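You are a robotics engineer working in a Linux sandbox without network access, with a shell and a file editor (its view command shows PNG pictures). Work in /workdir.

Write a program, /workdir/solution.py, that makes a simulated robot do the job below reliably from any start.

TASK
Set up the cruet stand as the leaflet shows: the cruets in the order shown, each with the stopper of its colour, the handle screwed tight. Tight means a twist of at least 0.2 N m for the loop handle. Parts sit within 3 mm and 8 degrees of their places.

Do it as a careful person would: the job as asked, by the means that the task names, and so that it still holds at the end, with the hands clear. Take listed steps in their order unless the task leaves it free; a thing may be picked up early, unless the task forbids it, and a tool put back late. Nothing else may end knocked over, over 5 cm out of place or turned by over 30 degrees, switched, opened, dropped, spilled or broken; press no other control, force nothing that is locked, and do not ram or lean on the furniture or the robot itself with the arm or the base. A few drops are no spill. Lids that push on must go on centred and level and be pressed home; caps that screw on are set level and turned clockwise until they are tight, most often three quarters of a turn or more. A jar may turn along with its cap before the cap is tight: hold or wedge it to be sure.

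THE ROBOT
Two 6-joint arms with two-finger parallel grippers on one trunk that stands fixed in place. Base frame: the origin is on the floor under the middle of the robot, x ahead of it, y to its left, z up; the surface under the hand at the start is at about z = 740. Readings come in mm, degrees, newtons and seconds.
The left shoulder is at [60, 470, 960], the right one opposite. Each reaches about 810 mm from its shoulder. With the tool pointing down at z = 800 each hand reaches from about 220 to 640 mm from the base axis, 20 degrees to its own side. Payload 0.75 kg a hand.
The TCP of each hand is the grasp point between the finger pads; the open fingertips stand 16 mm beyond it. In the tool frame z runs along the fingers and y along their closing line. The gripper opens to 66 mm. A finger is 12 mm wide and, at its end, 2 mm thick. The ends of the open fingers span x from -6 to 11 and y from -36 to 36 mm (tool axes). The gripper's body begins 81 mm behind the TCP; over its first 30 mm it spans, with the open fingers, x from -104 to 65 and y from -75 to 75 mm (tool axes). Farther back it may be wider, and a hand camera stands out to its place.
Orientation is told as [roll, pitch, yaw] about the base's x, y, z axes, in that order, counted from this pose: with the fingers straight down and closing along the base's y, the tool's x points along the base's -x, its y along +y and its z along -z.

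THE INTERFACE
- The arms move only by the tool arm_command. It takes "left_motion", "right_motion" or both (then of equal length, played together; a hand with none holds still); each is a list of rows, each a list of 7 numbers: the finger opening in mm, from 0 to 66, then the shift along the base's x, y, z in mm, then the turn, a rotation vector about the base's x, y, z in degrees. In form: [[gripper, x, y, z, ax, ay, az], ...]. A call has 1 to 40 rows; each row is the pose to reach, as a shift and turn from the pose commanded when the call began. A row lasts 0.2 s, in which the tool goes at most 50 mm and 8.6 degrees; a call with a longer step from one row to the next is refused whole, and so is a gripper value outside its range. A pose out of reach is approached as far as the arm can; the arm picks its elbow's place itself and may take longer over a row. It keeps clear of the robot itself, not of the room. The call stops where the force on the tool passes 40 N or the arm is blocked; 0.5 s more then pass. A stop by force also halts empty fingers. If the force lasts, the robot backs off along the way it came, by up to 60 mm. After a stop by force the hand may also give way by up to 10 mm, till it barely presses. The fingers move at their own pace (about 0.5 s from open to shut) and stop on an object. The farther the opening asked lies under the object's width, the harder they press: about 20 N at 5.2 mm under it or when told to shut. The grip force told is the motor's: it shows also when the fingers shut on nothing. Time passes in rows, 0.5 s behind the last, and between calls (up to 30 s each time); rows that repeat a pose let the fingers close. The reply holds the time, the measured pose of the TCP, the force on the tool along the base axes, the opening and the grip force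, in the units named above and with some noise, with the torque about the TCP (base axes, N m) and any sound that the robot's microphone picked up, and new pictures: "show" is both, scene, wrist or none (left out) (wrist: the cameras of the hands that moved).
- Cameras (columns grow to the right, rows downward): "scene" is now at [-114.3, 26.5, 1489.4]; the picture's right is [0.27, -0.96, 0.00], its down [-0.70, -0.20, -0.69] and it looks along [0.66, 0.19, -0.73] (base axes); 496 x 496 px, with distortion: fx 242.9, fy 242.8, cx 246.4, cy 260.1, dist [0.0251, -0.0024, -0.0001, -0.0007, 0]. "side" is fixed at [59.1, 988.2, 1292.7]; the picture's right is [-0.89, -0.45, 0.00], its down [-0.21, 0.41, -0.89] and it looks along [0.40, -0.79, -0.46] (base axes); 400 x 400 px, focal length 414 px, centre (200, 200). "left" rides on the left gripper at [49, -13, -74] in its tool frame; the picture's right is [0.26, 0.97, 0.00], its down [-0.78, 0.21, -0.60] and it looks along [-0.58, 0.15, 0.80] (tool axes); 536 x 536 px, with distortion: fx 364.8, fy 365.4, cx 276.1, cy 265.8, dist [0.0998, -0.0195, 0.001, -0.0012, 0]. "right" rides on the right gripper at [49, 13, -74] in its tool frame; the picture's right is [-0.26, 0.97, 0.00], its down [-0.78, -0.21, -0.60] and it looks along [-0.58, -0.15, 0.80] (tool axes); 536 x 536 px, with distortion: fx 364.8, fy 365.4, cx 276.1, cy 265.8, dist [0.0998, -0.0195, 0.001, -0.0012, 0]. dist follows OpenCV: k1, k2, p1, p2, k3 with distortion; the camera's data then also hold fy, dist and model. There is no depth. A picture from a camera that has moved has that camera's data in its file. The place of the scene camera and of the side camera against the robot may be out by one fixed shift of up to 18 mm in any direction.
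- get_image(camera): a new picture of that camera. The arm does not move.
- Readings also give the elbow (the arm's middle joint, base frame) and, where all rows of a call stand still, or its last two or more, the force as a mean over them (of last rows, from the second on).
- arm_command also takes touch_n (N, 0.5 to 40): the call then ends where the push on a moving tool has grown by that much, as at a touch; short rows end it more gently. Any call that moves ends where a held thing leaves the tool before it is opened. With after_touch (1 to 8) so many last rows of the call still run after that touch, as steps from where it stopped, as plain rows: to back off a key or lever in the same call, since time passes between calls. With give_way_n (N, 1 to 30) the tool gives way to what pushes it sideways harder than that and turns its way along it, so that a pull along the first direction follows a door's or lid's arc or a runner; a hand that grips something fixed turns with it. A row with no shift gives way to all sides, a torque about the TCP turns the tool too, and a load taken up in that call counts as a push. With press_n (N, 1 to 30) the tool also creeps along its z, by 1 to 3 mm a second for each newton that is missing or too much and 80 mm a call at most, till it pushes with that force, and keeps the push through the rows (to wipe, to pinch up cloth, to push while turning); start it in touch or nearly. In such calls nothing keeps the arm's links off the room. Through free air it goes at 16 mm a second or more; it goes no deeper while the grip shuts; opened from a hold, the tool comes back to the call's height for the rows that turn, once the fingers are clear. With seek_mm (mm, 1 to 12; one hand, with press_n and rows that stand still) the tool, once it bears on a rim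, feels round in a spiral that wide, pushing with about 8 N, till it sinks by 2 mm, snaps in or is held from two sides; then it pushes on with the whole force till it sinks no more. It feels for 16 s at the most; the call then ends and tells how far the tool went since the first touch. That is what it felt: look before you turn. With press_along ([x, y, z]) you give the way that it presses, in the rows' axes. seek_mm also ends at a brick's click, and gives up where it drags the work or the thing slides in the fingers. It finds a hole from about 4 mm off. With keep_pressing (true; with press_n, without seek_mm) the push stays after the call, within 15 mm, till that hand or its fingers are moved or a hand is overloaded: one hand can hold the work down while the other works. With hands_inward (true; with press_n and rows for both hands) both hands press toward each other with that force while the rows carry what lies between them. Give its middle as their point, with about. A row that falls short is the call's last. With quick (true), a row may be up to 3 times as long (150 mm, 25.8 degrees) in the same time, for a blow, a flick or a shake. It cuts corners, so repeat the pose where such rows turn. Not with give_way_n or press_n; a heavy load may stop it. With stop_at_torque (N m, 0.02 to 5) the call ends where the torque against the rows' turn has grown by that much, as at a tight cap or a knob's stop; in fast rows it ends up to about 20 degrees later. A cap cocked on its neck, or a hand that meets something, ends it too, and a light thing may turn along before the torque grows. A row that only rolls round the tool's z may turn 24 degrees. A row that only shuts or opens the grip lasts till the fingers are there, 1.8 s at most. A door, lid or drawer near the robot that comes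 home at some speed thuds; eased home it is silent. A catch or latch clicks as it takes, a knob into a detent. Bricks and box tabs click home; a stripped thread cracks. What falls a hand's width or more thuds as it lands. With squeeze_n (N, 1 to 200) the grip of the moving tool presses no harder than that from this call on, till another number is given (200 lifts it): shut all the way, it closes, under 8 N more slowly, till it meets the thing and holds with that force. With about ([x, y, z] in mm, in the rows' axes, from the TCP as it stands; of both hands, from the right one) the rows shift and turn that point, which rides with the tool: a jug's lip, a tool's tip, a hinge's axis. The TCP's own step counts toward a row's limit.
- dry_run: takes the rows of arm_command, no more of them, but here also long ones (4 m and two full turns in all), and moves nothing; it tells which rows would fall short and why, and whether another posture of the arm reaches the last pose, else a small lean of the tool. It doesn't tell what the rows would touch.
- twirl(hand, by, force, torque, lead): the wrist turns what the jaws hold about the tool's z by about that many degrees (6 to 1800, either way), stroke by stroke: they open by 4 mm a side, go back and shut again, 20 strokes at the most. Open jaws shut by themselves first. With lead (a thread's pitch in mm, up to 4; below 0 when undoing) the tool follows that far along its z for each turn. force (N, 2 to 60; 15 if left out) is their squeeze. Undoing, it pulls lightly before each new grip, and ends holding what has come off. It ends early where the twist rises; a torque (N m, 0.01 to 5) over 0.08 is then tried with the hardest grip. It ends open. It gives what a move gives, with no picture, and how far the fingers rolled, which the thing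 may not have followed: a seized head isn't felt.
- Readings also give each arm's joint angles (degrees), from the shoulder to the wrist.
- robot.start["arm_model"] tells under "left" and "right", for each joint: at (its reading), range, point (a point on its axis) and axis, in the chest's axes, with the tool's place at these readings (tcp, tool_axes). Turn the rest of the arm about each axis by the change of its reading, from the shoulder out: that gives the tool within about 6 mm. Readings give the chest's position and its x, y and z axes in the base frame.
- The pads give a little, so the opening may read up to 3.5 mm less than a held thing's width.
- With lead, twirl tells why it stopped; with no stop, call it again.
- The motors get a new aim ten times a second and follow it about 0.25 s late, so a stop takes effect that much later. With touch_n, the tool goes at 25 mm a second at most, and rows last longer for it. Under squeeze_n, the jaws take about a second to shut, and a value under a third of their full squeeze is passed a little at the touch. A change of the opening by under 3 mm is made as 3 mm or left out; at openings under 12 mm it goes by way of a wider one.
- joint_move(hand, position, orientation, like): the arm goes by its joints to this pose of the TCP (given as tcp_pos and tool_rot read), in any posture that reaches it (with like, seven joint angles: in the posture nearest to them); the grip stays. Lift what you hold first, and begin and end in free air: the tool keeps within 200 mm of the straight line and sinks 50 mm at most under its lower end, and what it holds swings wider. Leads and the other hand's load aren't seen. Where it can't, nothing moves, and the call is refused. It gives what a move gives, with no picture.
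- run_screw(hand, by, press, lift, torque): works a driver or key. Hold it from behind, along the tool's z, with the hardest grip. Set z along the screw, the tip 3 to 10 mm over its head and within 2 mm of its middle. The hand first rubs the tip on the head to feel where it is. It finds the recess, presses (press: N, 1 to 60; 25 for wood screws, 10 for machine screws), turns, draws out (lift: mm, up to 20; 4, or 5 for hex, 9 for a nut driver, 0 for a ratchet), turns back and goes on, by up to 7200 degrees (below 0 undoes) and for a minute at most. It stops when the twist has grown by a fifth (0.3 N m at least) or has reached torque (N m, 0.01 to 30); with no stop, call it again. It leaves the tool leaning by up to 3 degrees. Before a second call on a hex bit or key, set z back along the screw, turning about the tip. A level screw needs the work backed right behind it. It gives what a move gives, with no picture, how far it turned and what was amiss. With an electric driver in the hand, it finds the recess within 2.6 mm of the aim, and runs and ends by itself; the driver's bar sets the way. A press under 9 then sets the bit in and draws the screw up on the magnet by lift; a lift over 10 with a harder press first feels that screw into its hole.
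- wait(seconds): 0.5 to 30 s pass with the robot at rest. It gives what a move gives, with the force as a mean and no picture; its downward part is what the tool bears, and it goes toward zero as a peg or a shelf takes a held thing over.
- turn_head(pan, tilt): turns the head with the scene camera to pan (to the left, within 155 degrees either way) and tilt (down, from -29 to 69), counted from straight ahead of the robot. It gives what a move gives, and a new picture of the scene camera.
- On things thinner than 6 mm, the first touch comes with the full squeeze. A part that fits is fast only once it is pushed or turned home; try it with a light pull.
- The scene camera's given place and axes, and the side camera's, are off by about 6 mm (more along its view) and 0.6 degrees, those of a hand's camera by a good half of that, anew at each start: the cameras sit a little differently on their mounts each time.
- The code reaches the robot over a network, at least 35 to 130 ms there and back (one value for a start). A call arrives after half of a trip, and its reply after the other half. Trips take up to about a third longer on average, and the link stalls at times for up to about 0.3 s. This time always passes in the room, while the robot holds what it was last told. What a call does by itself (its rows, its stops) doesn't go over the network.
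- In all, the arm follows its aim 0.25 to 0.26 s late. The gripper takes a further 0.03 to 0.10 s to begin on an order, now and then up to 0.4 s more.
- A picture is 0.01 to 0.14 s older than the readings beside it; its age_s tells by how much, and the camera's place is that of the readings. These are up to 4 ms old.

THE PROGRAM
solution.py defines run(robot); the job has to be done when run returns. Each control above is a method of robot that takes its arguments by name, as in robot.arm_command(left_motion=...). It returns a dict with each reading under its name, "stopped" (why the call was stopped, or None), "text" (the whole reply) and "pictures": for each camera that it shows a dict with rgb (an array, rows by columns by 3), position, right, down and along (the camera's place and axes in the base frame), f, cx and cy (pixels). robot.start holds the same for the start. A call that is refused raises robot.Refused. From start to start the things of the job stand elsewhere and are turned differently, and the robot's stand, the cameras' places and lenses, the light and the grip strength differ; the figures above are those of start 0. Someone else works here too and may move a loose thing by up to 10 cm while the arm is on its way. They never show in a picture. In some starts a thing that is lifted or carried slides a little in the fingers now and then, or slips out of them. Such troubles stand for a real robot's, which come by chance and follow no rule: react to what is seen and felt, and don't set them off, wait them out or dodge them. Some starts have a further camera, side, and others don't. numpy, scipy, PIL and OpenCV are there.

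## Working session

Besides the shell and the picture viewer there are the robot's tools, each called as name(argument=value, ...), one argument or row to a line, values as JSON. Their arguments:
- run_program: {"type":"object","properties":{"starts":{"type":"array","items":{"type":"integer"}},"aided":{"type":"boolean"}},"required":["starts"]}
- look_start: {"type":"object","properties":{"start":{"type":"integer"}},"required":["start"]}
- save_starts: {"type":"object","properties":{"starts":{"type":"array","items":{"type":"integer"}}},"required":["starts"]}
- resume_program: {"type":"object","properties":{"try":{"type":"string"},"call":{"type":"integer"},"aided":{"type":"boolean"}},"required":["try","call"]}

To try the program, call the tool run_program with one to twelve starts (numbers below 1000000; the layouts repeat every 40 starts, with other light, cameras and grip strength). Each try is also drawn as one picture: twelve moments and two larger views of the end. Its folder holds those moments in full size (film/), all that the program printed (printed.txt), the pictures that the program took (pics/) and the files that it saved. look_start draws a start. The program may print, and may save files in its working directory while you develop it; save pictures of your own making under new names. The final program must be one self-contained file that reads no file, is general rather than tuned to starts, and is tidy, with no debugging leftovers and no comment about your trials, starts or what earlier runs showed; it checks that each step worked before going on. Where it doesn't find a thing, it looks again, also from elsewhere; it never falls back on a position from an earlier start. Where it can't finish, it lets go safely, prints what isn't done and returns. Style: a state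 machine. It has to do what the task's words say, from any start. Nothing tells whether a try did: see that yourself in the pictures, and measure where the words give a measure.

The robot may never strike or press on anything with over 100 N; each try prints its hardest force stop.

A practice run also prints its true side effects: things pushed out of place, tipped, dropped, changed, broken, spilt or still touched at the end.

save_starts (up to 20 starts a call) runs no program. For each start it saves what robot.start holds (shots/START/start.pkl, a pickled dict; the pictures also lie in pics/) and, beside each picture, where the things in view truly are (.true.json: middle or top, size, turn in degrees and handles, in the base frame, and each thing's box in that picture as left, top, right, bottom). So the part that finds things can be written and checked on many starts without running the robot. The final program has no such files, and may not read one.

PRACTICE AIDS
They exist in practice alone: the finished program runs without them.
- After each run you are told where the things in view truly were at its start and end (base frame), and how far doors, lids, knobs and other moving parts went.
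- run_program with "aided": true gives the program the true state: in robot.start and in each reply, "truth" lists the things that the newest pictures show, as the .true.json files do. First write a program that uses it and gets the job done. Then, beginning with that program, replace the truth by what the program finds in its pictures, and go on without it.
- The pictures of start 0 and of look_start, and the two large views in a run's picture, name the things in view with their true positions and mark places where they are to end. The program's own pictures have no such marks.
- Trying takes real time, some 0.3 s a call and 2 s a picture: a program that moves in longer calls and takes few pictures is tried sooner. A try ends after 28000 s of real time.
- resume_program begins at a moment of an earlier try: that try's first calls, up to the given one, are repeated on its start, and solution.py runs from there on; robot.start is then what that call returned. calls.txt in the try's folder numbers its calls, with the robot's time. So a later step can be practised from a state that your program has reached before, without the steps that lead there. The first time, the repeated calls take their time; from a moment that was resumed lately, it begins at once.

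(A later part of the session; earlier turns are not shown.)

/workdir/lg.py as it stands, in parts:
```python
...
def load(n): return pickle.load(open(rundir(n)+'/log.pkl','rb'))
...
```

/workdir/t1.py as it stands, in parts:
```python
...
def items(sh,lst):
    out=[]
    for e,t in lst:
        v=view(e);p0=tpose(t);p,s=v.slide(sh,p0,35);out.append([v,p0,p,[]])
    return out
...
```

run_program(
  starts=[0],
  aided=true,
)

```text
start 0: the program ran to its end; ended at 1042 s after 686 calls; force stops 0; side effects: none; picture: runs/021_start0/film.png
truly, at the start (base frame, mm): cruet stand middle [309.0, 272.0, 778.0], turned 158.0 degrees; ring frame middle [420.0, 485.0, 751.0], turned 85.0 degrees; pink cruet middle [403.0, -87.0, 785.0], turned 58.0 degrees; pink stopper middle [275.0, 104.0, 759.0], turned -178.0 degrees; green cruet middle [471.0, -196.0, 785.0], turned 62.0 degrees; green stopper middle [307.0, -162.0, 759.0], turned 56.0 degrees; yellow cruet middle [519.0, -19.0, 785.0], turned -21.0 degrees; yellow stopper middle [473.0, 161.0, 759.0], turned -74.0 degrees; blue cruet middle [397.0, 17.0, 785.0], turned -131.0 degrees; blue stopper middle [521.0, 56.0, 759.0], turned 54.0 degrees; loop handle middle [377.0, 88.0, 749.0], turned 31.0 degrees; drilled stopper block middle [295.0, -25.0, 752.0], turned -90.0 degrees; large tree tier middle [400.0, -340.0, 770.0], turned -79.0 degrees; candelabra leaflet middle [676.0, 1.0, 873.0], turned 90.0 degrees
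truly, at the end (base frame, mm): cruet stand middle [308.0, 273.0, 778.0], turned 153.0 degrees; ring frame middle [308.0, 273.0, 793.0], turned 63.0 degrees; pink cruet middle [294.0, 317.0, 801.0], turned 159.0 degrees; pink stopper middle [294.0, 318.0, 851.0], turned -49.0 degrees; green cruet middle [264.0, 259.0, 801.0], turned -180.0 degrees; green stopper middle [264.0, 259.0, 851.0], turned 140.0 degrees; yellow cruet middle [323.0, 229.0, 801.0], turned 47.0 degrees; yellow stopper middle [323.0, 229.0, 851.0], turned -78.0 degrees; blue cruet middle [353.0, 287.0, 801.0], turned -178.0 degrees; blue stopper middle [353.0, 288.0, 851.0], turned -55.0 degrees; loop handle middle [308.0, 273.0, 855.0], turned -11.0 degrees; medium tree tier middle [310.0, -500.0, 769.0], turned -79.0 degrees; large tree tier middle [400.0, -340.0, 770.0], turned -79.0 degrees; pointed tree top middle [460.0, -500.0, 771.0], turned -79.0 degrees; cruet leaflet middle [674.0, 429.0, 873.0], turned -90.0 degrees; tree leaflet middle [674.0, -431.0, 873.0], turned -90.0 degrees
Setback: the fingers closed to 3.7 mm on the handle
Setback: the fingers closed to 3.4 mm on the handle
Setback: the fingers closed to 3.4 mm on the handle
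Setback: the fingers closed to 3.4 mm on the handle
Setback: the fingers closed to 3.4 mm on the handle
Setback: the fingers closed to 3.4 mm on the handle
Setback: the fingers closed to 3.7 mm on the handle
Setback: the fingers closed to 3.1 mm on the handle
Setback: the fingers closed to 3.4 mm on the handle
Setback: the fingers closed to 3.7 mm on the handle
Setback: the fingers closed to 3.4 mm on the handle
Setback: the fingers closed to 3.7 mm on the handle
The handle is not tight.
calls 686 pics 161 clock 1042 real 602 moves 25 surveys 1
```

```bash
cd /workdir && cut -c1-220 runs/021_start0/trace.txt | head -250
```

```text
2/0 mounts ([ 49.5 -13.5 -71.7] 0.72) ([ 45.9  11.4 -64.7] 0.65)
2/0 -- survey 
23/10    find blue cruet (1.38 [383.1  17.3 740. ] False)
23/10    find yellow cruet (1.43 [522.7 -19.8 740. ] False)
23/10    find green cruet (1.35 [ 473.4 -197.3  740. ] False)
23/10    find pink cruet (1.44 [406.2 -90.3 740. ] False)
23/10    find stand (1.03 [308.  269.5 740. ] False)
23/10    find frame (1.27 [419. 487. 740.] False)
23/10    find block (1.06 [291.5 -24.5 740. ] False)
23/10    find blue stopper (1.02 [518.7  56.9 740. ] False)
23/10    find yellow stopper (1.29 [471.3 163.4 740. ] False)
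23/10    find green stopper (1.26 [ 307.3 -163.7  740. ] False)
23/10    find pink stopper (1.36 [272.4 105.3 740. ] False)
23/10    find handle (0.74 [349.1 134.1 753.8] True)
23/10 -- study_post 
28/12    post 68.69
33/14    post 70.72
33/14 == MOVE frame left 0 270 cost 3.53 from [417. 488. 750.]  to None None T[420, 485] y85 t0 z740
41/17 -- grip T[420, 485] y85 t0 z740
41/17    grip frame [ 0.6 -0.3 -0.2] [-0.1 -0.  -0.2]
44/18    held frame 0.49 0.52 [-0.8  0.2 -0.4 -0.1 -0.2 -0.6]
45/18 -- carry T[417, 484] y85 t1 z842
46/18 -- insert T[310, 271] y70 t1 z883
48/19    held frame 0.59 0.52 [-0. -0.  0. -0.  0.  0.]
50/20    held frame 0.60 0.51 [-0.  0.  0.  0. -0.  0.]
57/20    entry frame [ 0.5 -0.1 39.8]
61/20    down frame -0.08
63/20    pressed frame -0.09
64/21    held frame 0.57 0.49 [-0.   0.   0.   0.2  0.2  0.2]
64/21    in frame [ 0.1 -0.4 -0.2] 0.16
70/22    after T[309, 272] y70 t0 z782 [306.  274.8 791.5] True stand T[309, 272] y158 t0 z740 ([306.1 275.  740.1] 69.62)
70/22 == MOVE blue cruet left 8 300 cost 0.22 from [394.1  19.1 790. ]  to None None T[397, 17] y-131 t0 z740
77/25 -- grip T[397, 17] y-131 t0 z740
77/25    grip blue cruet [-0.2  0.2 -0.5] [0.1 0.  0.1]
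80/26    held blue cruet 0.50 0.86 [ 0.1 -0.1  0.1 -0.2 -0.2  0. ]
81/26 -- carry T[397, 20] y-131 t1 z842
82/26 -- insert T[352, 290] y-177 t0 z859
84/27    held blue cruet 0.45 0.86 [ 0.   0.3  0.2 -0.  -0.1 -0. ]
86/28    held blue cruet 0.49 0.86 [-0.  -0.1 -0.1  0.   0.1 -0. ]
89/28    entry blue cruet [-0.2 -0.2 37.6]
91/28    down blue cruet 0.91
93/28    pressed blue cruet 0.76
94/29    held blue cruet 0.46 0.69 [-0.7  0.6  0.6  1.3  1.3  0.2]
94/29    in blue cruet [ 1.1 -1.1  1. ] 1.02
100/30    after T[353, 289] y-174 t0 z756 [350.2 292.9 805.5] True stand T[309, 272] y158 t0 z740 ([306.  275.2 740.1] 68.08)
100/30 == MOVE yellow cruet left 30 315 cost 1.80 from [516.9 -15.7 790. ]  to None None T[519, -19] y-21 t0 z740
110/33 -- grip T[519, -19] y-21 t0 z740
110/33    grip yellow cruet [ 0.1  0.1 -0.1] [-0.1 -0.1 -0.2]
113/34    held yellow cruet 0.57 0.76 [ 0.1 -0.3 -0.2 -0.7 -0.3 -0. ]
114/34 -- carry T[519, -19] y-21 t0 z844
115/34 -- insert T[326, 229] y54 t1 z858
117/35    held yellow cruet 0.61 0.75 [-0.   0.1 -0.2 -0.   0.1  0. ]
119/36    held yellow cruet 0.61 0.75 [-0.1 -0.   0.   0.  -0.  -0. ]
126/36    entry yellow cruet [-0.   0.7 37.4]
128/36    down yellow cruet 0.61
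130/36    pressed yellow cruet 0.57
131/37    held yellow cruet 0.58 0.65 [-0.4  0.1  0.1  0.3  0.6 -0. ]
131/37    in yellow cruet [ 0.4 -0.6  0.5] 0.25
137/38    after T[328, 228] y54 t0 z756 [324.9 231.6 805.5] True stand T[309, 272] y158 t0 z740 ([306.1 275.1 740. ] 68.18)
137/38 == MOVE pink cruet left 30 285 cost 1.86 from [401.  -84.3 790. ]  to None None T[403, -87] y58 t0 z740
147/41 -- grip T[403, -87] y58 t0 z740
147/41    grip pink cruet [ 0.1 -0.4  0.5] [-0.1 -0.4  0.2]
150/42    held pink cruet 0.50 0.84 [-0.6  0.2  0.9 -0.1  1.   0. ]
151/42 -- carry T[403, -83] y58 t1 z842
152/42 -- insert T[290, 315] y163 t1 z858
154/43    held pink cruet 0.56 0.84 [ 0.2  0.3 -0.3  0.1 -0.   0. ]
156/44    held pink cruet 0.56 0.84 [-0.2 -0.1  0.  -0.1  0.1  0. ]
164/44    entry pink cruet [ 0.4 -0.4 38.4]
166/44    down pink cruet 0.38
168/44    pressed pink cruet 0.58
169/45    held pink cruet 0.54 0.73 [-2.  -0.3  0.7  0.2  2.9 -0.5]
169/45    in pink cruet [-0.9 -1.3  1. ] 2.10
175/46    after T[292, 315] y163 t0 z756 [289.  317.9 805.7] True stand T[309, 272] y158 t0 z740 ([306.  275.1 740. ] 66.99)
175/46 == MOVE green cruet right 8 30 cost 6.75 from [ 468.6 -193.2  790. ]  to [388. -24. 740.] False T[471, -196] y62 t0 z740
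185/49 -- grip T[471, -196] y62 t0 z740
185/49    grip green cruet [ 0.4 -0.  -0. ] [-0.2 -0.2  0.2]
188/50    held green cruet 0.44 0.89 [ 0.3  0.2  0.3  0.1  0.3 -0. ]
189/50 -- carry T[465, -196] y63 t1 z842
190/50 -- set_down T[392, -28] y92 t1 z839
192/51    held green cruet 0.47 0.89 [ 0.   0.1 -0.2 -0.1  0.1 -0. ]
200/52    after T[388, -26] y92 t0 z740 [387.9 -23.1 790. ] False stand T[309, 272] y158 t0 z740 ([306.1 275.2 740. ] 67.06)
200/52 == MOVE green cruet left 8 240 cost 0.73 from [387.9 -23.1 790. ]  to None None T[388, -26] y92 t0 z740
209/55 -- grip T[388, -26] y92 t0 z740
209/55    grip green cruet [-0.5  0.   0.4] [ 0.3 -0.2 -0.4]
212/56    held green cruet 0.44 0.83 [ 0.3 -0.9 -0.1 -0.8 -0.1 -0. ]
213/56 -- carry T[387, -26] y95 t0 z842
214/56 -- insert T[265, 254] y-175 t1 z856
216/57    held green cruet 0.50 0.83 [-0.3 -0.1  0.2  0.1 -0.   0. ]
218/58    held green cruet 0.47 0.83 [-0.   0.   0.   0.1 -0.  -0. ]
225/58    entry green cruet [ 0.2  0.  37.6]
227/58    down green cruet 0.70
229/58    pressed green cruet 0.35
230/59    held green cruet 0.50 0.71 [-0.6  0.4  0.5  0.7  1.3 -0.2]
230/59    in green cruet [ 0.7 -1.8  1. ] 0.47
236/60    after T[266, 253] y-175 t0 z756 [263.7 256.3 805.4] True stand T[309, 272] y158 t0 z740 ([306.1 274.9 740. ] 67.71)
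236/60 == MOVE pink stopper left 15 255 cost 2.68 from [272.6 107.1 760. ]  to None None T[275, 104] y-178 t0 z740
244/63 -- grip T[275, 104] y-178 t0 z740
244/63    grip pink stopper [-0.2 -0.  -0.8] [-0.1  0.   0.1]
247/64    held pink stopper 0.42 0.86 [-0.  -1.3  0.2  0.5 -0.5 -0.1]
248/64 -- carry T[272, 105] y-180 t1 z843
249/64 -- insert T[292, 314] y-45 t1 z937
251/65    held pink stopper 0.40 0.86 [ 0.2  0.  -0.3 -0.6  0.   0. ]
253/66    held pink stopper 0.39 0.86 [ 0.1  0.  -0.1 -0.4  0.1  0. ]
258/66    entry pink stopper [-0.3 -0.3 18.1]
260/66    down pink stopper -1.05
262/66    pressed pink stopper -1.26
263/67    held pink stopper 0.42 0.64 [-0.4 -0.1  0.5  0.3  2.7 -0.6]
263/67    in pink stopper [ 0.5 -1.  -0.6] 1.72
269/68    after T[292, 315] y-46 t0 z832 [289.8 317.3 852. ] True stand T[309, 272] y158 t0 z740 ([307.  274.7 740. ] 67.36)
269/68 == MOVE yellow stopper left 15 15 cost 2.09 from [470.3 165.  760. ]  to None None T[473, 161] y-74 t0 z740
277/71 -- grip T[473, 161] y-74 t0 z740
277/71    grip yellow stopper [ 0.2  0.2 -0.2] [-0.1 -0.4  0.3]
280/72    held yellow stopper 0.39 0.92 [ 0.8  0.3 -0.4 -0.5  0.9  0. ]
281/72 -- carry T[472, 163] y-73 t1 z843
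282/72 -- insert T[328, 226] y-74 t1 z936
284/73    held yellow stopper 0.41 0.89 [-0.  -0.   0.1 -0.1 -0.2 -0. ]
286/74    held yellow stopper 0.40 0.88 [-0.1  0.1 -0.   0.1  0.4 -0. ]
287/74    entry yellow stopper [ 0.5  0.3 18.3]
289/74    down yellow stopper -0.89
291/74    pressed yellow stopper -0.95
292/75    held yellow stopper 0.44 0.72 [-0.5  0.1  0.3  0.4  3.5 -0.7]
292/75    in yellow stopper [ 1.1 -0.6 -1. ] 2.34
298/76    after T[327, 228] y-74 t0 z832 [325.3 231.3 851.8] True stand T[309, 272] y158 t0 z740 ([307.5 274.5 740. ] 68.02)
298/76 == MOVE blue stopper left 28 0 cost 3.12 from [519.1  60.2 759.9]  to None None T[521, 56] y54 t0 z740
310/79 -- grip T[521, 56] y54 t0 z740
310/79    grip blue stopper [-0.   0.3  0.3] [-0.2 -0.1 -0.1]
313/80    held blue stopper 0.39 0.87 [ 1.   0.1  1.  -0.6  0.4  0. ]
314/80 -- carry T[520, 58] y54 t0 z845
315/80 -- insert T[354, 290] y-51 t1 z936
317/81    held blue stopper 0.40 0.87 [-0.1 -0.3 -0.3  0.1 -0.2 -0. ]
319/82    held blue stopper 0.40 0.87 [ 0.   0.1  0.1 -0.3 -0.2  0. ]
321/82    entry blue stopper [-0.1  0.3 16.5]
323/82    down blue stopper -0.60
325/82    pressed blue stopper -0.40
326/83    held blue stopper 0.38 0.70 [ 0.3  0.   0.1  0.6 -0.4 -0. ]
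326/83    in blue stopper [ 1.4 -1.3 -0.4] 0.71
332/84    after T[353, 289] y-50 t0 z832 [351.3 292.1 851.5] True stand T[309, 272] y158 t0 z740 ([307.1 275.2 740.1] 66.74)
332/84 == MOVE green stopper left 28 285 cost 3.96 from [ 306.2 -160.5  760. ]  to None None T[307, -162] y56 t0 z740
347/87 -- grip T[307, -162] y56 t0 z740
347/87    grip green stopper [0.1 0.  0.1] [-0.2  0.2  0.1]
350/88    held green stopper 0.37 0.90 [ 0.   0.3  0.6 -0.2  0.4  0. ]
351/88 -- carry T[308, -161] y56 t1 z840
352/88 -- insert T[265, 257] y145 t1 z934
354/89    held green stopper 0.39 0.90 [ 0.  -0.1 -0.4 -0.8  0.5  0.1]
356/90    held green stopper 0.35 0.90 [-0.2 -0.1  0.  -0.4  0.4  0. ]
359/90    entry green stopper [ 0.5  0.3 17.3]
361/90    down green stopper -0.02
363/90    pressed green stopper 0.28
364/91    held green stopper 0.41 0.73 [ 0.2  0.3 -0.1  0.2  1.1 -0.1]
364/91    in green stopper [ 0.7 -1.  -0.1] 1.02
370/92    after T[267, 254] y145 t0 z832 [264.3 256.5 851.9] True stand T[309, 272] y158 t0 z740 ([307.  274.6 740.1] 67.47)
370/92 == MOVE handle left 72 0 cost 8.19 from [374.2  91.6 749. ] lying to [468. 152. 740.] False T[377, 88] y31 t96 z730
381/95 -- grip T[377, 88] y31 t96 z730
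381/95    grip handle [-0.4  0.5  0.7] [-0.2 -0.1  0.2]
384/96    held handle 0.47 0.64 [ 0.2 -0.3  0.8  0.  -0.2 -0.2]
385/96 -- carry T[376, 90] y30 t97 z829
386/96 -- set_down T[470, 149] y141 t1 z842
388/97    held handle 0.49 0.63 [ 0.6  0.6 -0.4 -0.6  0.4  3.6]
397/98    after T[469, 148] y138 t0 z740 [468.6 153.9 790. ] False stand T[309, 272] y158 t0 z740 ([306.9 274.5 740.1] 67.43)
397/98 == MOVE handle left 0 180 cost 0.93 from [468.6 153.9 790. ]  to None None T[469, 148] y138 t0 z740
408/101 -- grip T[469, 148] y138 t0 z740
408/101    grip handle [ 0.4 -0.9  1. ] [-0.4  0.   0.3]
410/101 !! SETBACK the fingers closed to 3.7 mm on the handle
410/101 -- recover T[469, 148] y138 t0 z740
415/102 == MOVE handle left 0 180 cost 0.93 from [467.8 153.  790. ]  to None None T[469, 148] y138 t0 z740
422/105 -- grip T[469, 148] y138 t0 z740
422/105    grip handle [-0.6 -0.6 -0.8] [-0.1  0.1  0.1]
424/105 !! SETBACK the fingers closed to 3.4 mm on the handle
424/105 -- recover T[469, 149] y138 t0 z740
429/106 == MOVE handle left 0 180 cost 0.93 from [467.7 152.8 790. ]  to None None T[469, 149] y138 t0 z740
441/109 -- grip T[469, 149] y138 t0 z740
441/109    grip handle [ 0.6 -0.4  0.7] [-0.1  0.2 -0.1]
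443/109 !! SETBACK the fingers closed to 3.4 mm on the handle
443/109 -- recover T[469, 149] y137 t0 z740
448/110 == MOVE handle left 0 180 cost 0.93 from [467.8 152.5 790. ]  to None None T[469, 149] y137 t0 z740
460/113 -- grip T[469, 149] y137 t0 z740
460/113    grip handle [0.7 0.6 0.4] [-0.4 -0.1 -0. ]
462/113 !! SETBACK the fingers closed to 3.4 mm on the handle
462/113 -- recover T[469, 149] y138 t0 z740
467/114 == MOVE handle left 0 180 cost 0.93 from [467.7 152.6 790. ]  to None None T[469, 149] y138 t0 z740
474/117 -- grip T[469, 149] y138 t0 z740
474/117    grip handle [ 0.3 -0.2 -1.2] [-0.  -0.1  0. ]
476/117 !! SETBACK the fingers closed to 3.4 mm on the handle
476/117 -- recover T[469, 149] y138 t0 z740
481/118 == MOVE handle left 0 180 cost 0.93 from [467.7 152.5 790. ]  to None None T[469, 149] y138 t0 z740
490/121 -- grip T[469, 149] y138 t0 z740
490/121    grip handle [-0.2  0.5 -0.8] [0.2 0.  0. ]
492/121 !! SETBACK the fingers closed to 3.4 mm on the handle
492/121 -- recover T[469, 149] y138 t0 z740
497/122 == MOVE handle left 0 180 cost 0.93 from [467.7 152.5 790. ]  to None None T[469, 149] y138 t0 z740
508/125 -- grip T[469, 149] y138 t0 z740
508/125    grip handle [0.2 0.2 1.5] [-0.5 -0.4 -0.3]
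510/125 !! SETBACK the fingers closed to 3.7 mm on the handle
510/125 -- recover T[469, 149] y138 t0 z740
515/126 == MOVE handle left 0 180 cost 0.93 from [467.7 152.4 789.9]  to None None T[469, 149] y138 t0 z740
523/129 -- grip T[469, 149] y138 t0 z740
523/129    grip handle [ 0.9 -0.3 -0.8] [ 0.1 -0.2 -0.2]
525/129 !! SETBACK the fingers closed to 3.1 mm on the handle
525/129 -- recover T[469, 149] y138 t0 z740
530/130 == MOVE handle left 0 180 cost 0.93 from [467.6 152.3 789.9]  to None None T[469, 149] y138 t0 z740
542/133 -- grip T[469, 149] y138 t0 z740
542/133    grip handle [ 0.9 -0.3  0.9] [-0.4 -0.2  0. ]
544/133 !! SETBACK the fingers closed to 3.4 mm on the handle
544/133 -- recover T[469, 149] y138 t0 z740
549/134 == MOVE handle left 0 180 cost 0.93 from [467.6 152.3 789.9]  to None None T[469, 149] y138 t0 z740
558/137 -- grip T[469, 149] y138 t0 z740
558/137    grip handle [ 0.1 -0.8  0.2] [-0.5  0.1  0.3]
560/137 !! SETBACK the fingers closed to 3.7 mm on the handle
560/137 -- recover T[469, 149] y138 t0 z740
565/138 == MOVE handle left 0 180 cost 0.93 from [467.5 152.3 789.9]  to None None T[469, 149] y138 t0 z740
574/141 -- grip T[469, 149] y138 t0 z740
574/141    grip handle [ 0.8 -0.3 -0.4] [-0.1  0.3  0.3]
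576/141 !! SETBACK the fingers closed to 3.4 mm on the handle
576/141 -- recover T[469, 149] y139 t0 z740
581/142 == MOVE handle left 0 180 cost 0.93 from [467.5 152.3 789.9]  to None None T[469, 149] y139 t0 z740
588/145 -- grip T[469, 149] y139 t0 z740
588/145    grip handle [-0.4  0.3 -0.2] [ 0.1  0.  -0. ]
590/145 !! SETBACK the fingers closed to 3.7 mm on the handle
590/145 -- recover T[469, 149] y138 t0 z740
595/146 == MOVE handle left 0 180 cost 0.93 from [467.5 152.2 789.9]  to None None T[469, 149] y138 t0 z740
610/149 -- grip T[469, 149] y138 t0 z740
610/149    grip handle [-0.7 -0.6 -3. ] [0.1 0.1 0.2]
613/150    held handle 0.38 0.80 [ 0.6 -0.1 -0.4 -0.7 -0.5 -0.1]
614/150 -- carry T[467, 148] y138 t1 z843
615/150 -- insert T[309, 273] y-148 t1 z907
617/151    held handle 0.42 0.79 [-0.8 -0.8  0.9  0.5  0.   1.6]
619/152    held handle 0.43 0.79 [-0.3 -0.3  0.4  0.  -0.1  0.2]
621/152    entry handle [-0.3  0.1 16.8]
623/152    down handle 3.96
625/152    pressed handle 3.82
626/153    held handle 0.39 0.80 [ 0.5  1.1 -0.7  0.   0.8  1.4]
626/153    in handle [ 0.1 -0.1  3.1] 0.74
626/153    after T[309, 272] y-147 t0 z807 None False stand T[309, 272] y158 t0 z740 ([306.6 275.5 740.1] 67.45)
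626/153 -- screw T[309, 272] y-147 t0 z807
627/153    stroke 179.68 None [-0.1 -0.   0.1] [307.4 276.1 888.5]
634/154    stroke 179.41 None [-0.1  0.1  0.1] [306.6 275.5 893.5]
640/155    stroke 179.37 None [-0.3 -0.2  0.1] [306.8 274.  890.7]
648/156    stroke 179.34 None [-0.2  0.1  0.1] [306.5 274.9 891.8]
654/157    stroke 179.46 None [-0. -0.  0.] [306.9 274.5 890.4]
661/158    stroke 180.00 None [-0.  -0.3  0.1] [305.9 274.9 891.3]
669/159    stroke 179.57 None [-0.2 -0.2  0.1] [306.9 275.7 888.8]
677/160    stroke 25.97 stopped in row 7 (left hand): the torque grew by the amount asked; the [-0.   0.2  0. ] [306.3 276.  890.6]
678/160    tighten 27.56 None [-0.  -0.2  0.7]
679/160    tighten 26.98 None [-0.   0.   0.8]
684/161    missed handle (0.50 0.40 True [-0.3  0.1 -0.1  0.   0.1 -0.1])
685/161    after T[308, 273] y-11 t0 z804 [305.9 277.  853.7] True stand T[308, 273] y153 t0 z740 ([305.5 277.7 740.1] 63.05)
685/161 -- inspect T[308, 273] y-11 t0 z804
685/161 -- finish T[308, 273] y-11 t0 z804
```

View /workdir/runs/021_start0/film.png

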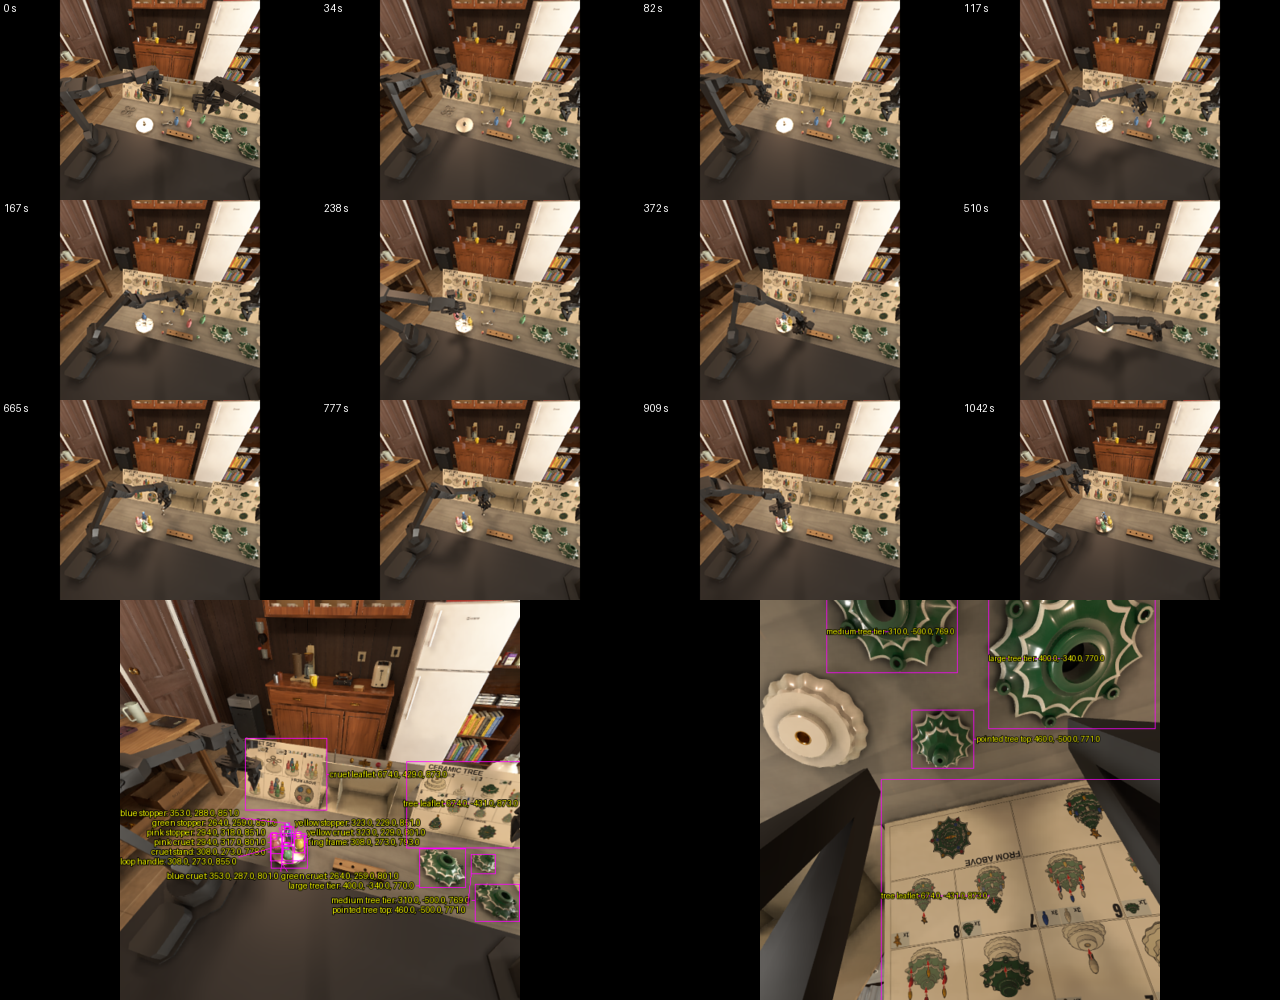

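```bash
cd /workdir && cat > cl.py <<'E'
import pickle,sys,numpy as np
L=pickle.load(open('runs/%s/log.pkl'%sys.argv[1],'rb'))
a,b=int(sys.argv[2]),int(sys.argv[3])
for i,(n,k,r) in enumerate(L['calls'],1):
    if a<=i<=b:
        side='right' if 'right_motion' in k or k.get('hand')=='right' else 'left'
        rows=k.get(side+'_motion')
        print(i,n[:5],side[0],rows and (len(rows),np.round(rows[-1],1).tolist()),{x:y for x,y in k.items() if x not in('left_motion','right_motion','position','orientation','like','hand')},'t',r['clock'],r[side+'_tcp_pos'],'F',r[side+'_force'],'M',r[side+'_moment'],'w',r[side+'_gripper_width'],r[side+'_finger_force'],'q6',r[side+'_joint angles'][-1],(r['stopped'] or '')[:40], r.get('sound') or r.get('sounds') or '')
E
python3 cl.py 021_start0 609 686 | cut -c1-260; python3 -c "
import pickle
L=pickle.load(open('/workdir/runs/021_start0/log.pkl','rb'))
print(L['calls'][676][2].keys()); print(L['calls'][675][2]['text']); print(L['calls'][677][2]['text'])"
```

```text
609 arm_c l (2, [30.0, 2.2, 0.7, 1.3, -0.2, -0.2, 0.2]) {} t 857.1 [470.2, 145.6, 830.0] F [-2.3, 1.3, -3.9] M [-0.06, -0.25, 0.02] w 29.4 0.2 q6 -2.9  
610 arm_c l (2, [30.0, -10.9, 4.5, -30.0, 2.3, 3.0, -0.3]) {} t 858.1 [467.4, 147.9, 822.3] F [1.2, -1.1, 2.5] M [0.06, 0.0, -0.01] w 29.4 0.0 q6 -2.9  
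611 arm_c l (3, [0.0, 0.0, 0.0, 0.0, 0.0, 0.0, 0.0]) {} t 859.4 [466.7, 148.1, 821.5] F [4.6, -2.0, 8.4] M [0.34, 0.2, -0.02] w 7.1 19.6 q6 -2.9  
612 arm_c l (4, [0.0, 3.7, -3.2, 63.9, -1.6, -2.0, -0.2]) {} t 860.8 [464.5, 146.7, 858.1] F [-0.4, 1.1, -5.6] M [-0.11, -0.21, -0.01] w 7.1 20.0 q6 -2.7  
613 arm_c l (1, [0.0, 0.0, 0.0, 0.0, 0.0, 0.0, 0.0]) {'show': 'wrist'} t 861.5 [464.5, 146.8, 858.6] F [-0.9, -0.1, -5.3] M [-0.12, -0.23, 0.04] w 7.1 20.3 q6 -2.7  
614 arm_c l (6, [0.0, -3.4, 2.1, 65.7, -0.0, 0.1, -0.4]) {} t 863.4 [464.1, 147.2, 925.2] F [-1.1, 0.4, -4.9] M [-0.2, -0.16, 0.0] w 7.1 20.3 q6 -2.7  
615 arm_c l (16, [0.0, -161.4, 123.2, 43.6, -0.7, 6.5, 74.1]) {} t 867.2 [305.9, 269.0, 988.9] F [7.0, -4.7, 2.2] M [0.18, 0.17, -0.06] w 7.1 20.1 q6 70.7  
616 arm_c l (5, [0.0, -0.7, -2.9, -62.9, 0.7, 0.7, -0.6]) {} t 868.7 [304.4, 266.8, 936.0] F [1.2, -1.0, 2.7] M [0.18, 0.18, -0.02] w 7.1 19.7 q6 70.1  
617 arm_c l (1, [0.0, 0.0, 0.0, 0.0, 0.0, 0.0, 0.0]) {'show': 'wrist'} t 869.5 [304.4, 266.8, 935.6] F [1.1, -0.8, 2.7] M [0.17, 0.13, -0.03] w 7.1 20.0 q6 70.1  
618 arm_c l (3, [0.0, 3.0, 4.0, -26.8, -0.3, -0.2, -0.9]) {} t 870.9 [306.3, 269.1, 909.2] F [1.2, -1.5, 3.3] M [0.1, 0.17, 0.08] w 7.1 20.0 q6 68.0  
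619 arm_c l (1, [0.0, 0.0, 0.0, 0.0, 0.0, 0.0, 0.0]) {'show': 'wrist'} t 871.7 [306.1, 269.3, 908.4] F [0.0, -1.5, 3.1] M [0.14, 0.18, 0.03] w 7.1 19.9 q6 68.0  
620 arm_c l (3, [0.0, 0.3, 0.4, -6.0, -0.0, 0.2, -0.3]) {} t 873.1 [306.9, 269.8, 902.9] F [0.4, -1.0, 3.8] M [0.13, 0.19, 0.0] w 7.1 19.6 q6 67.3  
621 arm_c l (2, [0.0, -1.6, -1.6, -0.2, 0.0, 0.0, -0.4]) {} t 874.1 [306.3, 269.8, 901.8] F [0.7, -0.3, 2.5] M [0.16, 0.15, -0.01] w 7.1 19.9 q6 66.8  
622 arm_c l (9, [0.0, 0.5, 0.1, -19.4, -0.0, -0.3, 0.9]) {'touch_n': 10} t 876.2 [306.7, 269.1, 889.0] F [0.5, 1.5, 2.3] M [-0.2, -0.13, 0.0] w 7.1 19.7 q6 67.7 stopped in row 8 (left hand): the force  
623 joint l None {} t 877.0 [306.6, 269.1, 888.9] F [1.0, 0.1, 6.5] M [-0.06, 0.1, 0.01] w 7.1 20.4 q6 67.7  
624 arm_c l (8, [0.0, 2.3, -1.8, 5.8, -0.7, -0.9, 0.0]) {'press_n': 8, 'press_along': [0, 0, -1]} t 879.1 [307.1, 268.9, 888.9] F [-2.9, 0.5, 4.6] M [-0.07, -0.06, -0.06] w 7.1 20.0 q6 67.3  
625 joint l None {} t 879.9 [307.0, 268.9, 888.8] F [-1.4, 0.6, 8.6] M [-0.03, -0.02, -0.04] w 7.1 20.2 q6 67.3  
626 arm_c l (1, [0.0, 2.4, -1.8, 5.8, -0.7, -0.9, 0.0]) {'show': 'wrist'} t 880.7 [307.0, 268.9, 888.9] F [-2.8, 0.7, -2.7] M [-0.07, -0.18, 0.01] w 7.1 19.7 q6 67.2  
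627 arm_c l (36, [0.0, -0.0, 0.0, -0.0, -0.1, 12.9, 179.3]) {'stop_at_torque': 0.3} t 888.7 [307.3, 270.8, 889.1] F [-3.0, 2.3, -1.6] M [-0.1, -0.04, 0.1] w 7.1 19.9 q6 -112.5  
628 arm_c l (3, [62.0, 0.0, 0.0, 0.0, 0.0, 0.0, 0.0]) {} t 890.3 [307.4, 270.0, 889.1] F [-3.3, 1.5, -1.7] M [-0.01, -0.14, 0.02] w 61.7 0.1 q6 -113.1  
629 arm_c l (22, [62.0, 0.0, 0.0, 0.0, -0.1, 12.9, 179.4]) {} t 895.2 [306.4, 268.5, 889.5] F [-4.3, 2.0, -0.6] M [-0.06, -0.08, -0.03] w 61.7 0.0 q6 66.6  
630 arm_c l (1, [62.0, 0.0, 0.0, 0.0, 0.0, 0.0, 0.0]) {'show': 'wrist'} t 896.0 [306.5, 268.4, 889.6] F [-3.1, 2.1, -1.1] M [-0.05, -0.09, -0.02] w 61.7 0.1 q6 66.7  
631 arm_c l (2, [62.0, -0.4, 2.7, 5.6, -0.5, -0.7, 0.3]) {} t 897.3 [307.8, 270.1, 890.2] F [5.5, -4.4, -2.2] M [0.07, -0.03, -0.02] w 61.7 0.1 q6 66.8  
632 arm_c l (2, [62.0, -2.3, -1.7, 2.2, -0.2, -0.3, -0.5]) {} t 898.2 [306.4, 269.2, 893.7] F [6.1, -4.0, -1.4] M [0.02, 0.0, -0.03] w 61.7 0.0 q6 67.2  
633 arm_c l (3, [0.0, 0.0, 0.0, 0.0, 0.0, 0.0, 0.0]) {} t 899.8 [306.3, 269.0, 893.9] F [6.9, -5.7, -0.2] M [0.2, 0.24, -0.06] w 4.3 20.5 q6 67.1  
634 arm_c l (36, [0.0, 0.0, 0.0, 0.0, 3.2, -15.3, -179.2]) {'stop_at_torque': 0.3} t 907.7 [306.5, 270.2, 894.2] F [4.0, -1.3, -1.3] M [-0.11, 0.13, 0.09] w 4.3 20.0 q6 -112.2  
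635 arm_c l (3, [62.0, 0.0, 0.0, 0.0, 0.0, 0.0, 0.0]) {} t 909.2 [305.3, 270.0, 894.4] F [1.2, -1.0, -2.1] M [-0.02, 0.03, 0.0] w 62.0 0.0 q6 -112.5  
636 arm_c l (23, [62.0, 0.0, 0.0, 0.0, 3.2, -15.2, -178.9]) {} t 914.4 [304.3, 269.8, 894.7] F [0.4, -1.0, -1.9] M [-0.06, -0.01, 0.05] w 62.0 0.0 q6 67.4  
637 arm_c l (1, [62.0, 0.0, 0.0, 0.0, 0.0, 0.0, 0.0]) {'show': 'wrist'} t 915.1 [304.4, 269.8, 894.7] F [1.4, -1.5, -1.9] M [-0.07, 0.01, 0.02] w 62.0 0.0 q6 67.7  
638 arm_c l (2, [62.0, 5.1, -0.5, -7.3, 0.7, 0.9, 0.5]) {} t 916.4 [306.4, 270.3, 892.3] F [-5.7, 3.4, -0.4] M [0.1, 0.23, 0.01] w 62.0 0.0 q6 67.7  
639 arm_c l (3, [0.0, 0.0, 0.0, 0.0, 0.0, 0.0, 0.0]) {} t 918.0 [307.6, 269.5, 891.8] F [-7.3, 4.6, -1.3] M [-0.2, -0.27, 0.01] w 3.4 19.9 q6 67.7  
640 arm_c l (36, [0.0, 0.0, 0.0, 0.0, 0.5, -13.2, -179.5]) {'stop_at_torque': 0.3} t 925.8 [306.8, 268.7, 891.3] F [-6.8, 2.8, 3.9] M [-0.26, -0.17, 0.1] w 3.4 19.8 q6 -111.6  
641 arm_c l (3, [62.0, 0.0, 0.0, 0.0, 0.0, 0.0, 0.0]) {} t 927.4 [308.6, 269.5, 891.6] F [-4.6, 3.6, -0.4] M [-0.08, -0.06, 0.02] w 62.3 0.1 q6 -112.2  
642 arm_c l (23, [62.0, 0.0, 0.0, 0.0, 0.5, -13.1, -179.2]) {} t 932.5 [309.2, 269.5, 891.7] F [-0.9, 0.0, 0.6] M [0.05, 0.05, -0.04] w 62.3 0.0 q6 67.3  
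643 arm_c l (1, [62.0, 0.0, 0.0, 0.0, 0.0, 0.0, 0.0]) {'show': 'wrist'} t 933.3 [309.2, 269.5, 891.7] F [-0.5, -0.2, 1.2] M [0.06, 0.09, -0.08] w 62.3 0.0 q6 67.5  
644 arm_c l (2, [62.0, -7.2, 1.3, -4.5, 0.6, 0.8, -0.6]) {} t 934.5 [304.1, 271.3, 887.7] F [3.7, -2.5, 2.5] M [0.15, 0.17, 0.01] w 62.3 0.1 q6 67.6  
645 arm_c l (2, [62.0, 6.6, -4.8, 15.0, -1.7, -2.3, 0.0]) {} t 935.6 [306.8, 268.3, 892.5] F [0.5, -1.1, -3.7] M [0.04, 0.04, 0.0] w 62.3 0.0 q6 67.8  
646 arm_c l (2, [62.0, -2.7, 5.0, -4.0, 0.5, 0.7, 0.4]) {} t 936.6 [307.1, 269.5, 893.0] F [6.5, -4.1, -1.0] M [-0.02, 0.05, 0.02] w 62.3 0.0 q6 68.0  
647 arm_c l (3, [0.0, 0.0, 0.0, 0.0, 0.0, 0.0, 0.0]) {} t 938.3 [307.3, 269.8, 892.3] F [8.7, -5.7, 0.7] M [0.25, 0.22, -0.06] w 3.7 20.5 q6 67.8  
648 arm_c l (36, [0.0, 0.0, 0.0, 0.0, -3.0, 15.0, 179.3]) {'stop_at_torque': 0.3} t 946.2 [306.5, 269.6, 892.5] F [5.2, -4.1, -4.4] M [-0.23, 0.07, 0.09] w 3.7 20.1 q6 -111.4  
649 arm_c l (3, [62.0, 0.0, 0.0, 0.0, 0.0, 0.0, 0.0]) {} t 947.7 [305.7, 270.3, 892.7] F [3.9, -4.9, -1.6] M [0.08, 0.01, -0.04] w 61.7 0.0 q6 -111.9  
650 arm_c l (23, [62.0, 0.0, 0.0, 0.0, 3.0, -15.0, -178.9]) {} t 952.9 [306.0, 270.6, 893.3] F [3.8, -3.7, -0.6] M [0.14, 0.09, -0.01] w 61.7 0.0 q6 67.8  
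651 arm_c l (1, [62.0, 0.0, 0.0, 0.0, 0.0, 0.0, 0.0]) {'show': 'wrist'} t 953.6 [306.0, 270.6, 893.4] F [3.9, -3.2, -0.7] M [0.11, 0.14, -0.06] w 61.7 0.1 q6 68.1  
652 arm_c l (2, [62.0, 2.6, -2.2, -7.1, 0.7, 0.9, -0.0]) {} t 954.9 [306.7, 270.1, 891.8] F [-5.0, 3.9, 0.3] M [-0.01, 0.1, 0.02] w 61.7 0.1 q6 68.1  
653 arm_c l (3, [0.0, 0.0, 0.0, 0.0, 0.0, 0.0, 0.0]) {} t 956.5 [307.4, 269.7, 891.4] F [-7.7, 4.7, -0.1] M [-0.19, -0.25, 0.06] w 3.7 20.2 q6 68.1  
654 arm_c l (36, [0.0, 0.0, 0.0, 0.0, -0.3, 13.0, 179.4]) {'stop_at_torque': 0.3} t 964.2 [306.8, 269.1, 891.0] F [-6.0, 4.9, 2.5] M [-0.03, -0.01, 0.04] w 3.7 20.2 q6 -111.3  
655 arm_c l (3, [62.0, 0.0, 0.0, 0.0, 0.0, 0.0, 0.0]) {} t 965.8 [308.2, 268.7, 891.4] F [-4.2, 4.0, -0.8] M [-0.15, -0.18, 0.03] w 61.4 0.1 q6 -111.6  
656 arm_c l (23, [62.0, 0.0, 0.0, 0.0, 0.3, -13.0, -179.2]) {} t 970.9 [309.1, 268.8, 890.5] F [0.3, 0.8, 0.5] M [0.07, 0.03, -0.02] w 61.4 0.2 q6 67.7  
657 arm_c l (1, [62.0, 0.0, 0.0, 0.0, 0.0, 0.0, 0.0]) {'show': 'wrist'} t 971.7 [309.1, 268.7, 890.5] F [-0.8, 0.1, 1.6] M [0.07, 0.05, -0.06] w 61.4 0.1 q6 67.7  
658 arm_c l (2, [62.0, -6.7, 2.6, -4.8, 0.6, 0.9, -0.4]) {} t 973.0 [304.6, 269.5, 887.7] F [0.0, 0.8, 1.4] M [-0.1, -0.09, 0.02] w 61.4 0.2 q6 68.4  
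659 arm_c l (2, [62.0, 7.5, -1.6, 13.8, -1.6, -2.1, 0.6]) {} t 973.9 [306.8, 270.7, 890.7] F [0.8, -2.3, -4.5] M [0.04, -0.02, 0.0] w 61.4 0.2 q6 68.2  
660 arm_c l (3, [0.0, 0.0, 0.0, 0.0, 0.0, 0.0, 0.0]) {} t 975.5 [307.5, 270.1, 892.0] F [0.2, -1.0, -7.9] M [-0.03, -0.06, -0.03] w 3.7 19.6 q6 68.4  
661 arm_c l (36, [0.0, 0.0, 0.0, 0.0, -4.2, 15.9, 179.2]) {'stop_at_torque': 0.3} t 983.2 [305.9, 269.5, 892.0] F [-2.8, -3.1, -1.4] M [-0.04, -0.29, 0.07] w 3.7 19.9 q6 -111.5  
662 arm_c l (3, [62.0, 0.0, 0.0, 0.0, 0.0, 0.0, 0.0]) {} t 984.8 [308.5, 271.2, 893.0] F [-1.3, 0.5, -4.5] M [-0.08, -0.14, 0.01] w 61.4 0.1 q6 -111.5  
663 arm_c l (23, [62.0, 0.0, 0.0, 0.0, 4.2, -15.9, -179.0]) {} t 990.1 [309.0, 270.2, 894.1] F [4.3, -2.6, -1.3] M [0.07, 0.11, -0.03] w 61.4 0.1 q6 68.0  
664 arm_c l (1, [62.0, 0.0, 0.0, 0.0, 0.0, 0.0, 0.0]) {'show': 'wrist'} t 990.8 [309.0, 270.2, 894.2] F [4.4, -2.1, -2.3] M [0.05, 0.12, -0.01] w 61.4 0.0 q6 68.2  
665 arm_c l (2, [62.0, -9.1, 3.7, -15.0, 3.1, 1.8, -0.4]) {} t 992.1 [303.0, 271.1, 889.8] F [1.4, -1.3, 2.5] M [-0.13, -0.11, 0.02] w 61.4 0.0 q6 70.4  
666 arm_c l (2, [62.0, 7.0, -1.6, 4.4, -0.6, -0.8, 0.5]) {} t 993.1 [305.8, 271.8, 889.0] F [-3.7, 1.6, 1.5] M [0.16, 0.17, -0.04] w 61.4 0.1 q6 70.3  
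667 arm_c l (2, [62.0, -1.1, -2.4, 0.4, -0.1, -0.1, -0.5]) {} t 994.0 [305.8, 271.4, 889.1] F [-4.7, 2.9, 0.7] M [0.05, 0.09, -0.01] w 61.4 0.0 q6 70.4  
668 arm_c l (3, [0.0, 0.0, 0.0, 0.0, 0.0, 0.0, 0.0]) {} t 995.4 [305.8, 269.8, 889.5] F [-4.8, 4.5, -0.6] M [-0.2, -0.12, 0.0] w 3.7 19.9 q6 70.6  
669 arm_c l (36, [0.0, 0.0, 0.0, 0.0, 1.3, -8.3, -179.8]) {'stop_at_torque': 0.3} t 1003.1 [306.6, 270.4, 889.2] F [-3.3, 4.6, 0.3] M [-0.24, -0.2, 0.13] w 3.7 20.1 q6 -109.0  
670 arm_c l (3, [62.0, 0.0, 0.0, 0.0, 0.0, 0.0, 0.0]) {} t 1004.7 [306.6, 270.0, 889.4] F [-1.5, 0.5, -0.3] M [0.13, 0.07, 0.0] w 61.7 0.1 q6 -109.5  
671 arm_c l (22, [62.0, 0.0, 0.0, 0.0, 1.3, -8.3, -179.8]) {} t 1009.7 [306.9, 269.2, 889.6] F [-3.9, 2.0, -0.1] M [-0.09, -0.12, -0.06] w 61.7 0.1 q6 70.2  
672 arm_c l (1, [62.0, 0.0, 0.0, 0.0, 0.0, 0.0, 0.0]) {'show': 'wrist'} t 1010.4 [307.0, 269.1, 889.6] F [-3.1, 2.2, -1.2] M [-0.03, -0.12, -0.02] w 61.7 0.0 q6 70.3  
673 arm_c l (2, [62.0, -3.3, 5.2, -4.1, 0.6, 0.7, 0.4]) {} t 1011.7 [304.8, 271.9, 886.7] F [1.5, -2.3, 1.7] M [-0.02, 0.0, 0.0] w 61.7 0.0 q6 70.5  
674 arm_c l (2, [62.0, 4.5, -6.1, 13.6, -1.6, -2.1, -0.4]) {} t 1012.6 [306.2, 270.5, 889.7] F [0.3, 0.8, -5.1] M [-0.02, -0.08, -0.03] w 61.7 0.1 q6 70.3  
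675 arm_c l (3, [0.0, 0.0, 0.0, 0.0, 0.0, 0.0, 0.0]) {} t 1014.2 [306.2, 269.9, 891.3] F [3.3, -1.0, -0.2] M [0.1, 0.17, 0.04] w 4.0 20.4 q6 70.5  
676 arm_c l (36, [0.0, 0.0, 0.0, 0.0, -5.5, 11.6, 179.4]) {'stop_at_torque': 0.3} t 1016.8 [306.2, 270.2, 891.3] F [-1.9, 1.8, 0.6] M [-0.18, -0.17, 0.04] w 4.3 20.2 q6 44.4 stopped in row 7 (left hand): the torque 
677 joint l None {} t 1017.6 [306.2, 270.2, 891.2] F [0.9, -0.6, 6.0] M [-0.01, 0.22, 0.03] w 4.0 20.4 q6 44.5  
678 arm_c l (20, [0.0, 2.4, -1.8, 5.7, -0.5, -2.4, -30.0]) {'stop_at_torque': 0.35} t 1024.2 [306.0, 269.6, 891.3] F [-2.1, -0.9, -0.1] M [-0.02, -0.18, 0.67] w 12.1 19.8 q6 17.0  
679 arm_c l (20, [0.0, 0.0, 0.0, 0.0, 0.4, -1.5, -27.5]) {'stop_at_torque': 0.35} t 1031.5 [306.7, 269.6, 891.8] F [-1.2, -1.9, -0.5] M [-0.01, 0.01, 0.81] w 20.1 20.3 q6 -10.0  
680 joint l None {} t 1032.3 [307.0, 269.6, 891.7] F [1.3, -1.5, 4.4] M [0.16, 0.13, 0.39] w 19.5 20.2 q6 -8.9  
681 arm_c l (3, [30.0, 2.7, -1.8, 5.8, -0.8, -1.0, 1.1]) {} t 1033.5 [306.8, 269.5, 891.6] F [0.1, 1.0, -0.4] M [0.03, -0.02, -0.03] w 30.4 0.0 q6 -9.4  
682 arm_c l (5, [30.0, -0.1, 0.0, 50.4, -0.4, -0.5, -0.3]) {} t 1035.0 [306.1, 269.9, 935.4] F [0.3, -0.2, -5.9] M [-0.15, -0.12, 0.01] w 30.4 0.0 q6 -9.0  
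683 arm_c l (3, [66.0, 0.0, 0.0, 0.0, 0.0, 0.0, 0.0]) {} t 1036.4 [306.4, 270.2, 936.0] F [-0.1, -0.1, -5.0] M [-0.17, -0.17, 0.04] w 65.4 0.0 q6 -8.8  
684 arm_c l (1, [66.0, 0.0, 0.0, 0.0, 0.0, 0.0, 0.0]) {'show': 'wrist'} t 1037.2 [306.5, 270.0, 936.3] F [1.0, 0.1, -3.9] M [-0.17, -0.13, 0.03] w 65.4 0.0 q6 -8.8  
685 arm_c l (6, [66.0, -2.6, 1.2, 60.7, -0.0, 0.2, -0.5]) {} t 1039.3 [306.0, 270.4, 995.9] F [-0.6, -1.5, -5.4] M [-0.08, -0.2, -0.01] w 65.4 0.1 q6 -8.5  
686 arm_c l (10, [66.0, 66.3, 165.4, 24.5, -0.4, 0.9, 47.1]) {} t 1041.9 [372.6, 432.3, 1021.5] F [-0.4, -1.0, -5.4] M [-0.02, -0.24, 0.0] w 65.4 0.0 q6 6.0  
dict_keys(['stopped', 'text', 'clock', 'left_tcp_pos', 'left_tool_rot', 'left_force', 'left_moment', 'left_gripper_width', 'left_finger_force', 'left_joint angles', 'left_elbow', 'right_tcp_pos', 'right_tool_rot', 'right_force', 'right_moment', 'right_gripper_width', 'right_finger_force', 'right_joint angles', 'right_elbow', 'chest position', 'chest axes', 'head pan, tilt', 'truth'])
clock: 1016.8
left_tcp_pos: [306.2, 270.2, 891.3]
left_tool_rot: [-2.4, 0.4, 8.0]
left_force: [-1.9, 1.8, 0.6]
left_moment: [-0.18, -0.17, 0.04]
left_gripper_width: 4.3
left_finger_force: 20.2
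left_joint angles: [37.8, 0.8, 0.0, 123.3, 2.5, 54.5, 44.4]
left_elbow: [109.9, 431.1, 1258.9]
right_tcp_pos: [361.6, -436.8, 1022.9]
right_tool_rot: [4.4, 1.9, -2.9]
right_force: [0.8, 0.5, 0.2]
right_moment: [0.01, -0.02, -0.03]
right_gripper_width: 66.0
right_finger_force: 0.1
right_joint angles: [3.3, -9.2, 0.0, 107.6, 4.6, 83.1, 5.6]
right_elbow: [70.9, -469.1, 1266.1]
left joints allow a turn about the tool's z of: [220.0, -130.0]
chest position: [-0.1, -0.1, 960.0]
chest axes: [[1.0, 0.0, 0.0], [0.0, 1.0, 0.0], [0.0, 0.0, 1.0]]
head pan, tilt: [15.9, 46.6]
stopped in row 7 (left hand): the torque grew by the amount asked; the commanded pose is now the measured one
clock: 1024.2
left_tcp_pos: [306.0, 269.6, 891.3]
left_tool_rot: [-2.7, -0.6, -19.0]
left_force: [-2.1, -0.9, -0.1]
left_moment: [-0.02, -0.18, 0.67]
left_gripper_width: 12.1
left_finger_force: 19.8
left_joint angles: [37.7, 0.8, 0.0, 123.3, 2.9, 54.5, 17.0]
left_elbow: [109.9, 431.1, 1258.9]
right_tcp_pos: [361.6, -436.8, 1022.9]
right_tool_rot: [4.4, 1.9, -2.9]
right_force: [0.4, -0.1, 0.4]
right_moment: [-0.02, 0.03, 0.01]
right_gripper_width: 66.0
right_finger_force: 0.0
right_joint angles: [3.3, -9.2, 0.0, 107.6, 4.6, 83.1, 5.6]
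right_elbow: [70.9, -469.1, 1266.1]
left joints allow a turn about the tool's z of: [190.0, -160.0]
chest position: [-0.2, -0.1, 960.0]
chest axes: [[1.0, 0.0, 0.0001], [0.0, 1.0, 0.0], [-0.0001, 0.0, 1.0]]
head pan, tilt: [15.9, 46.6]
```

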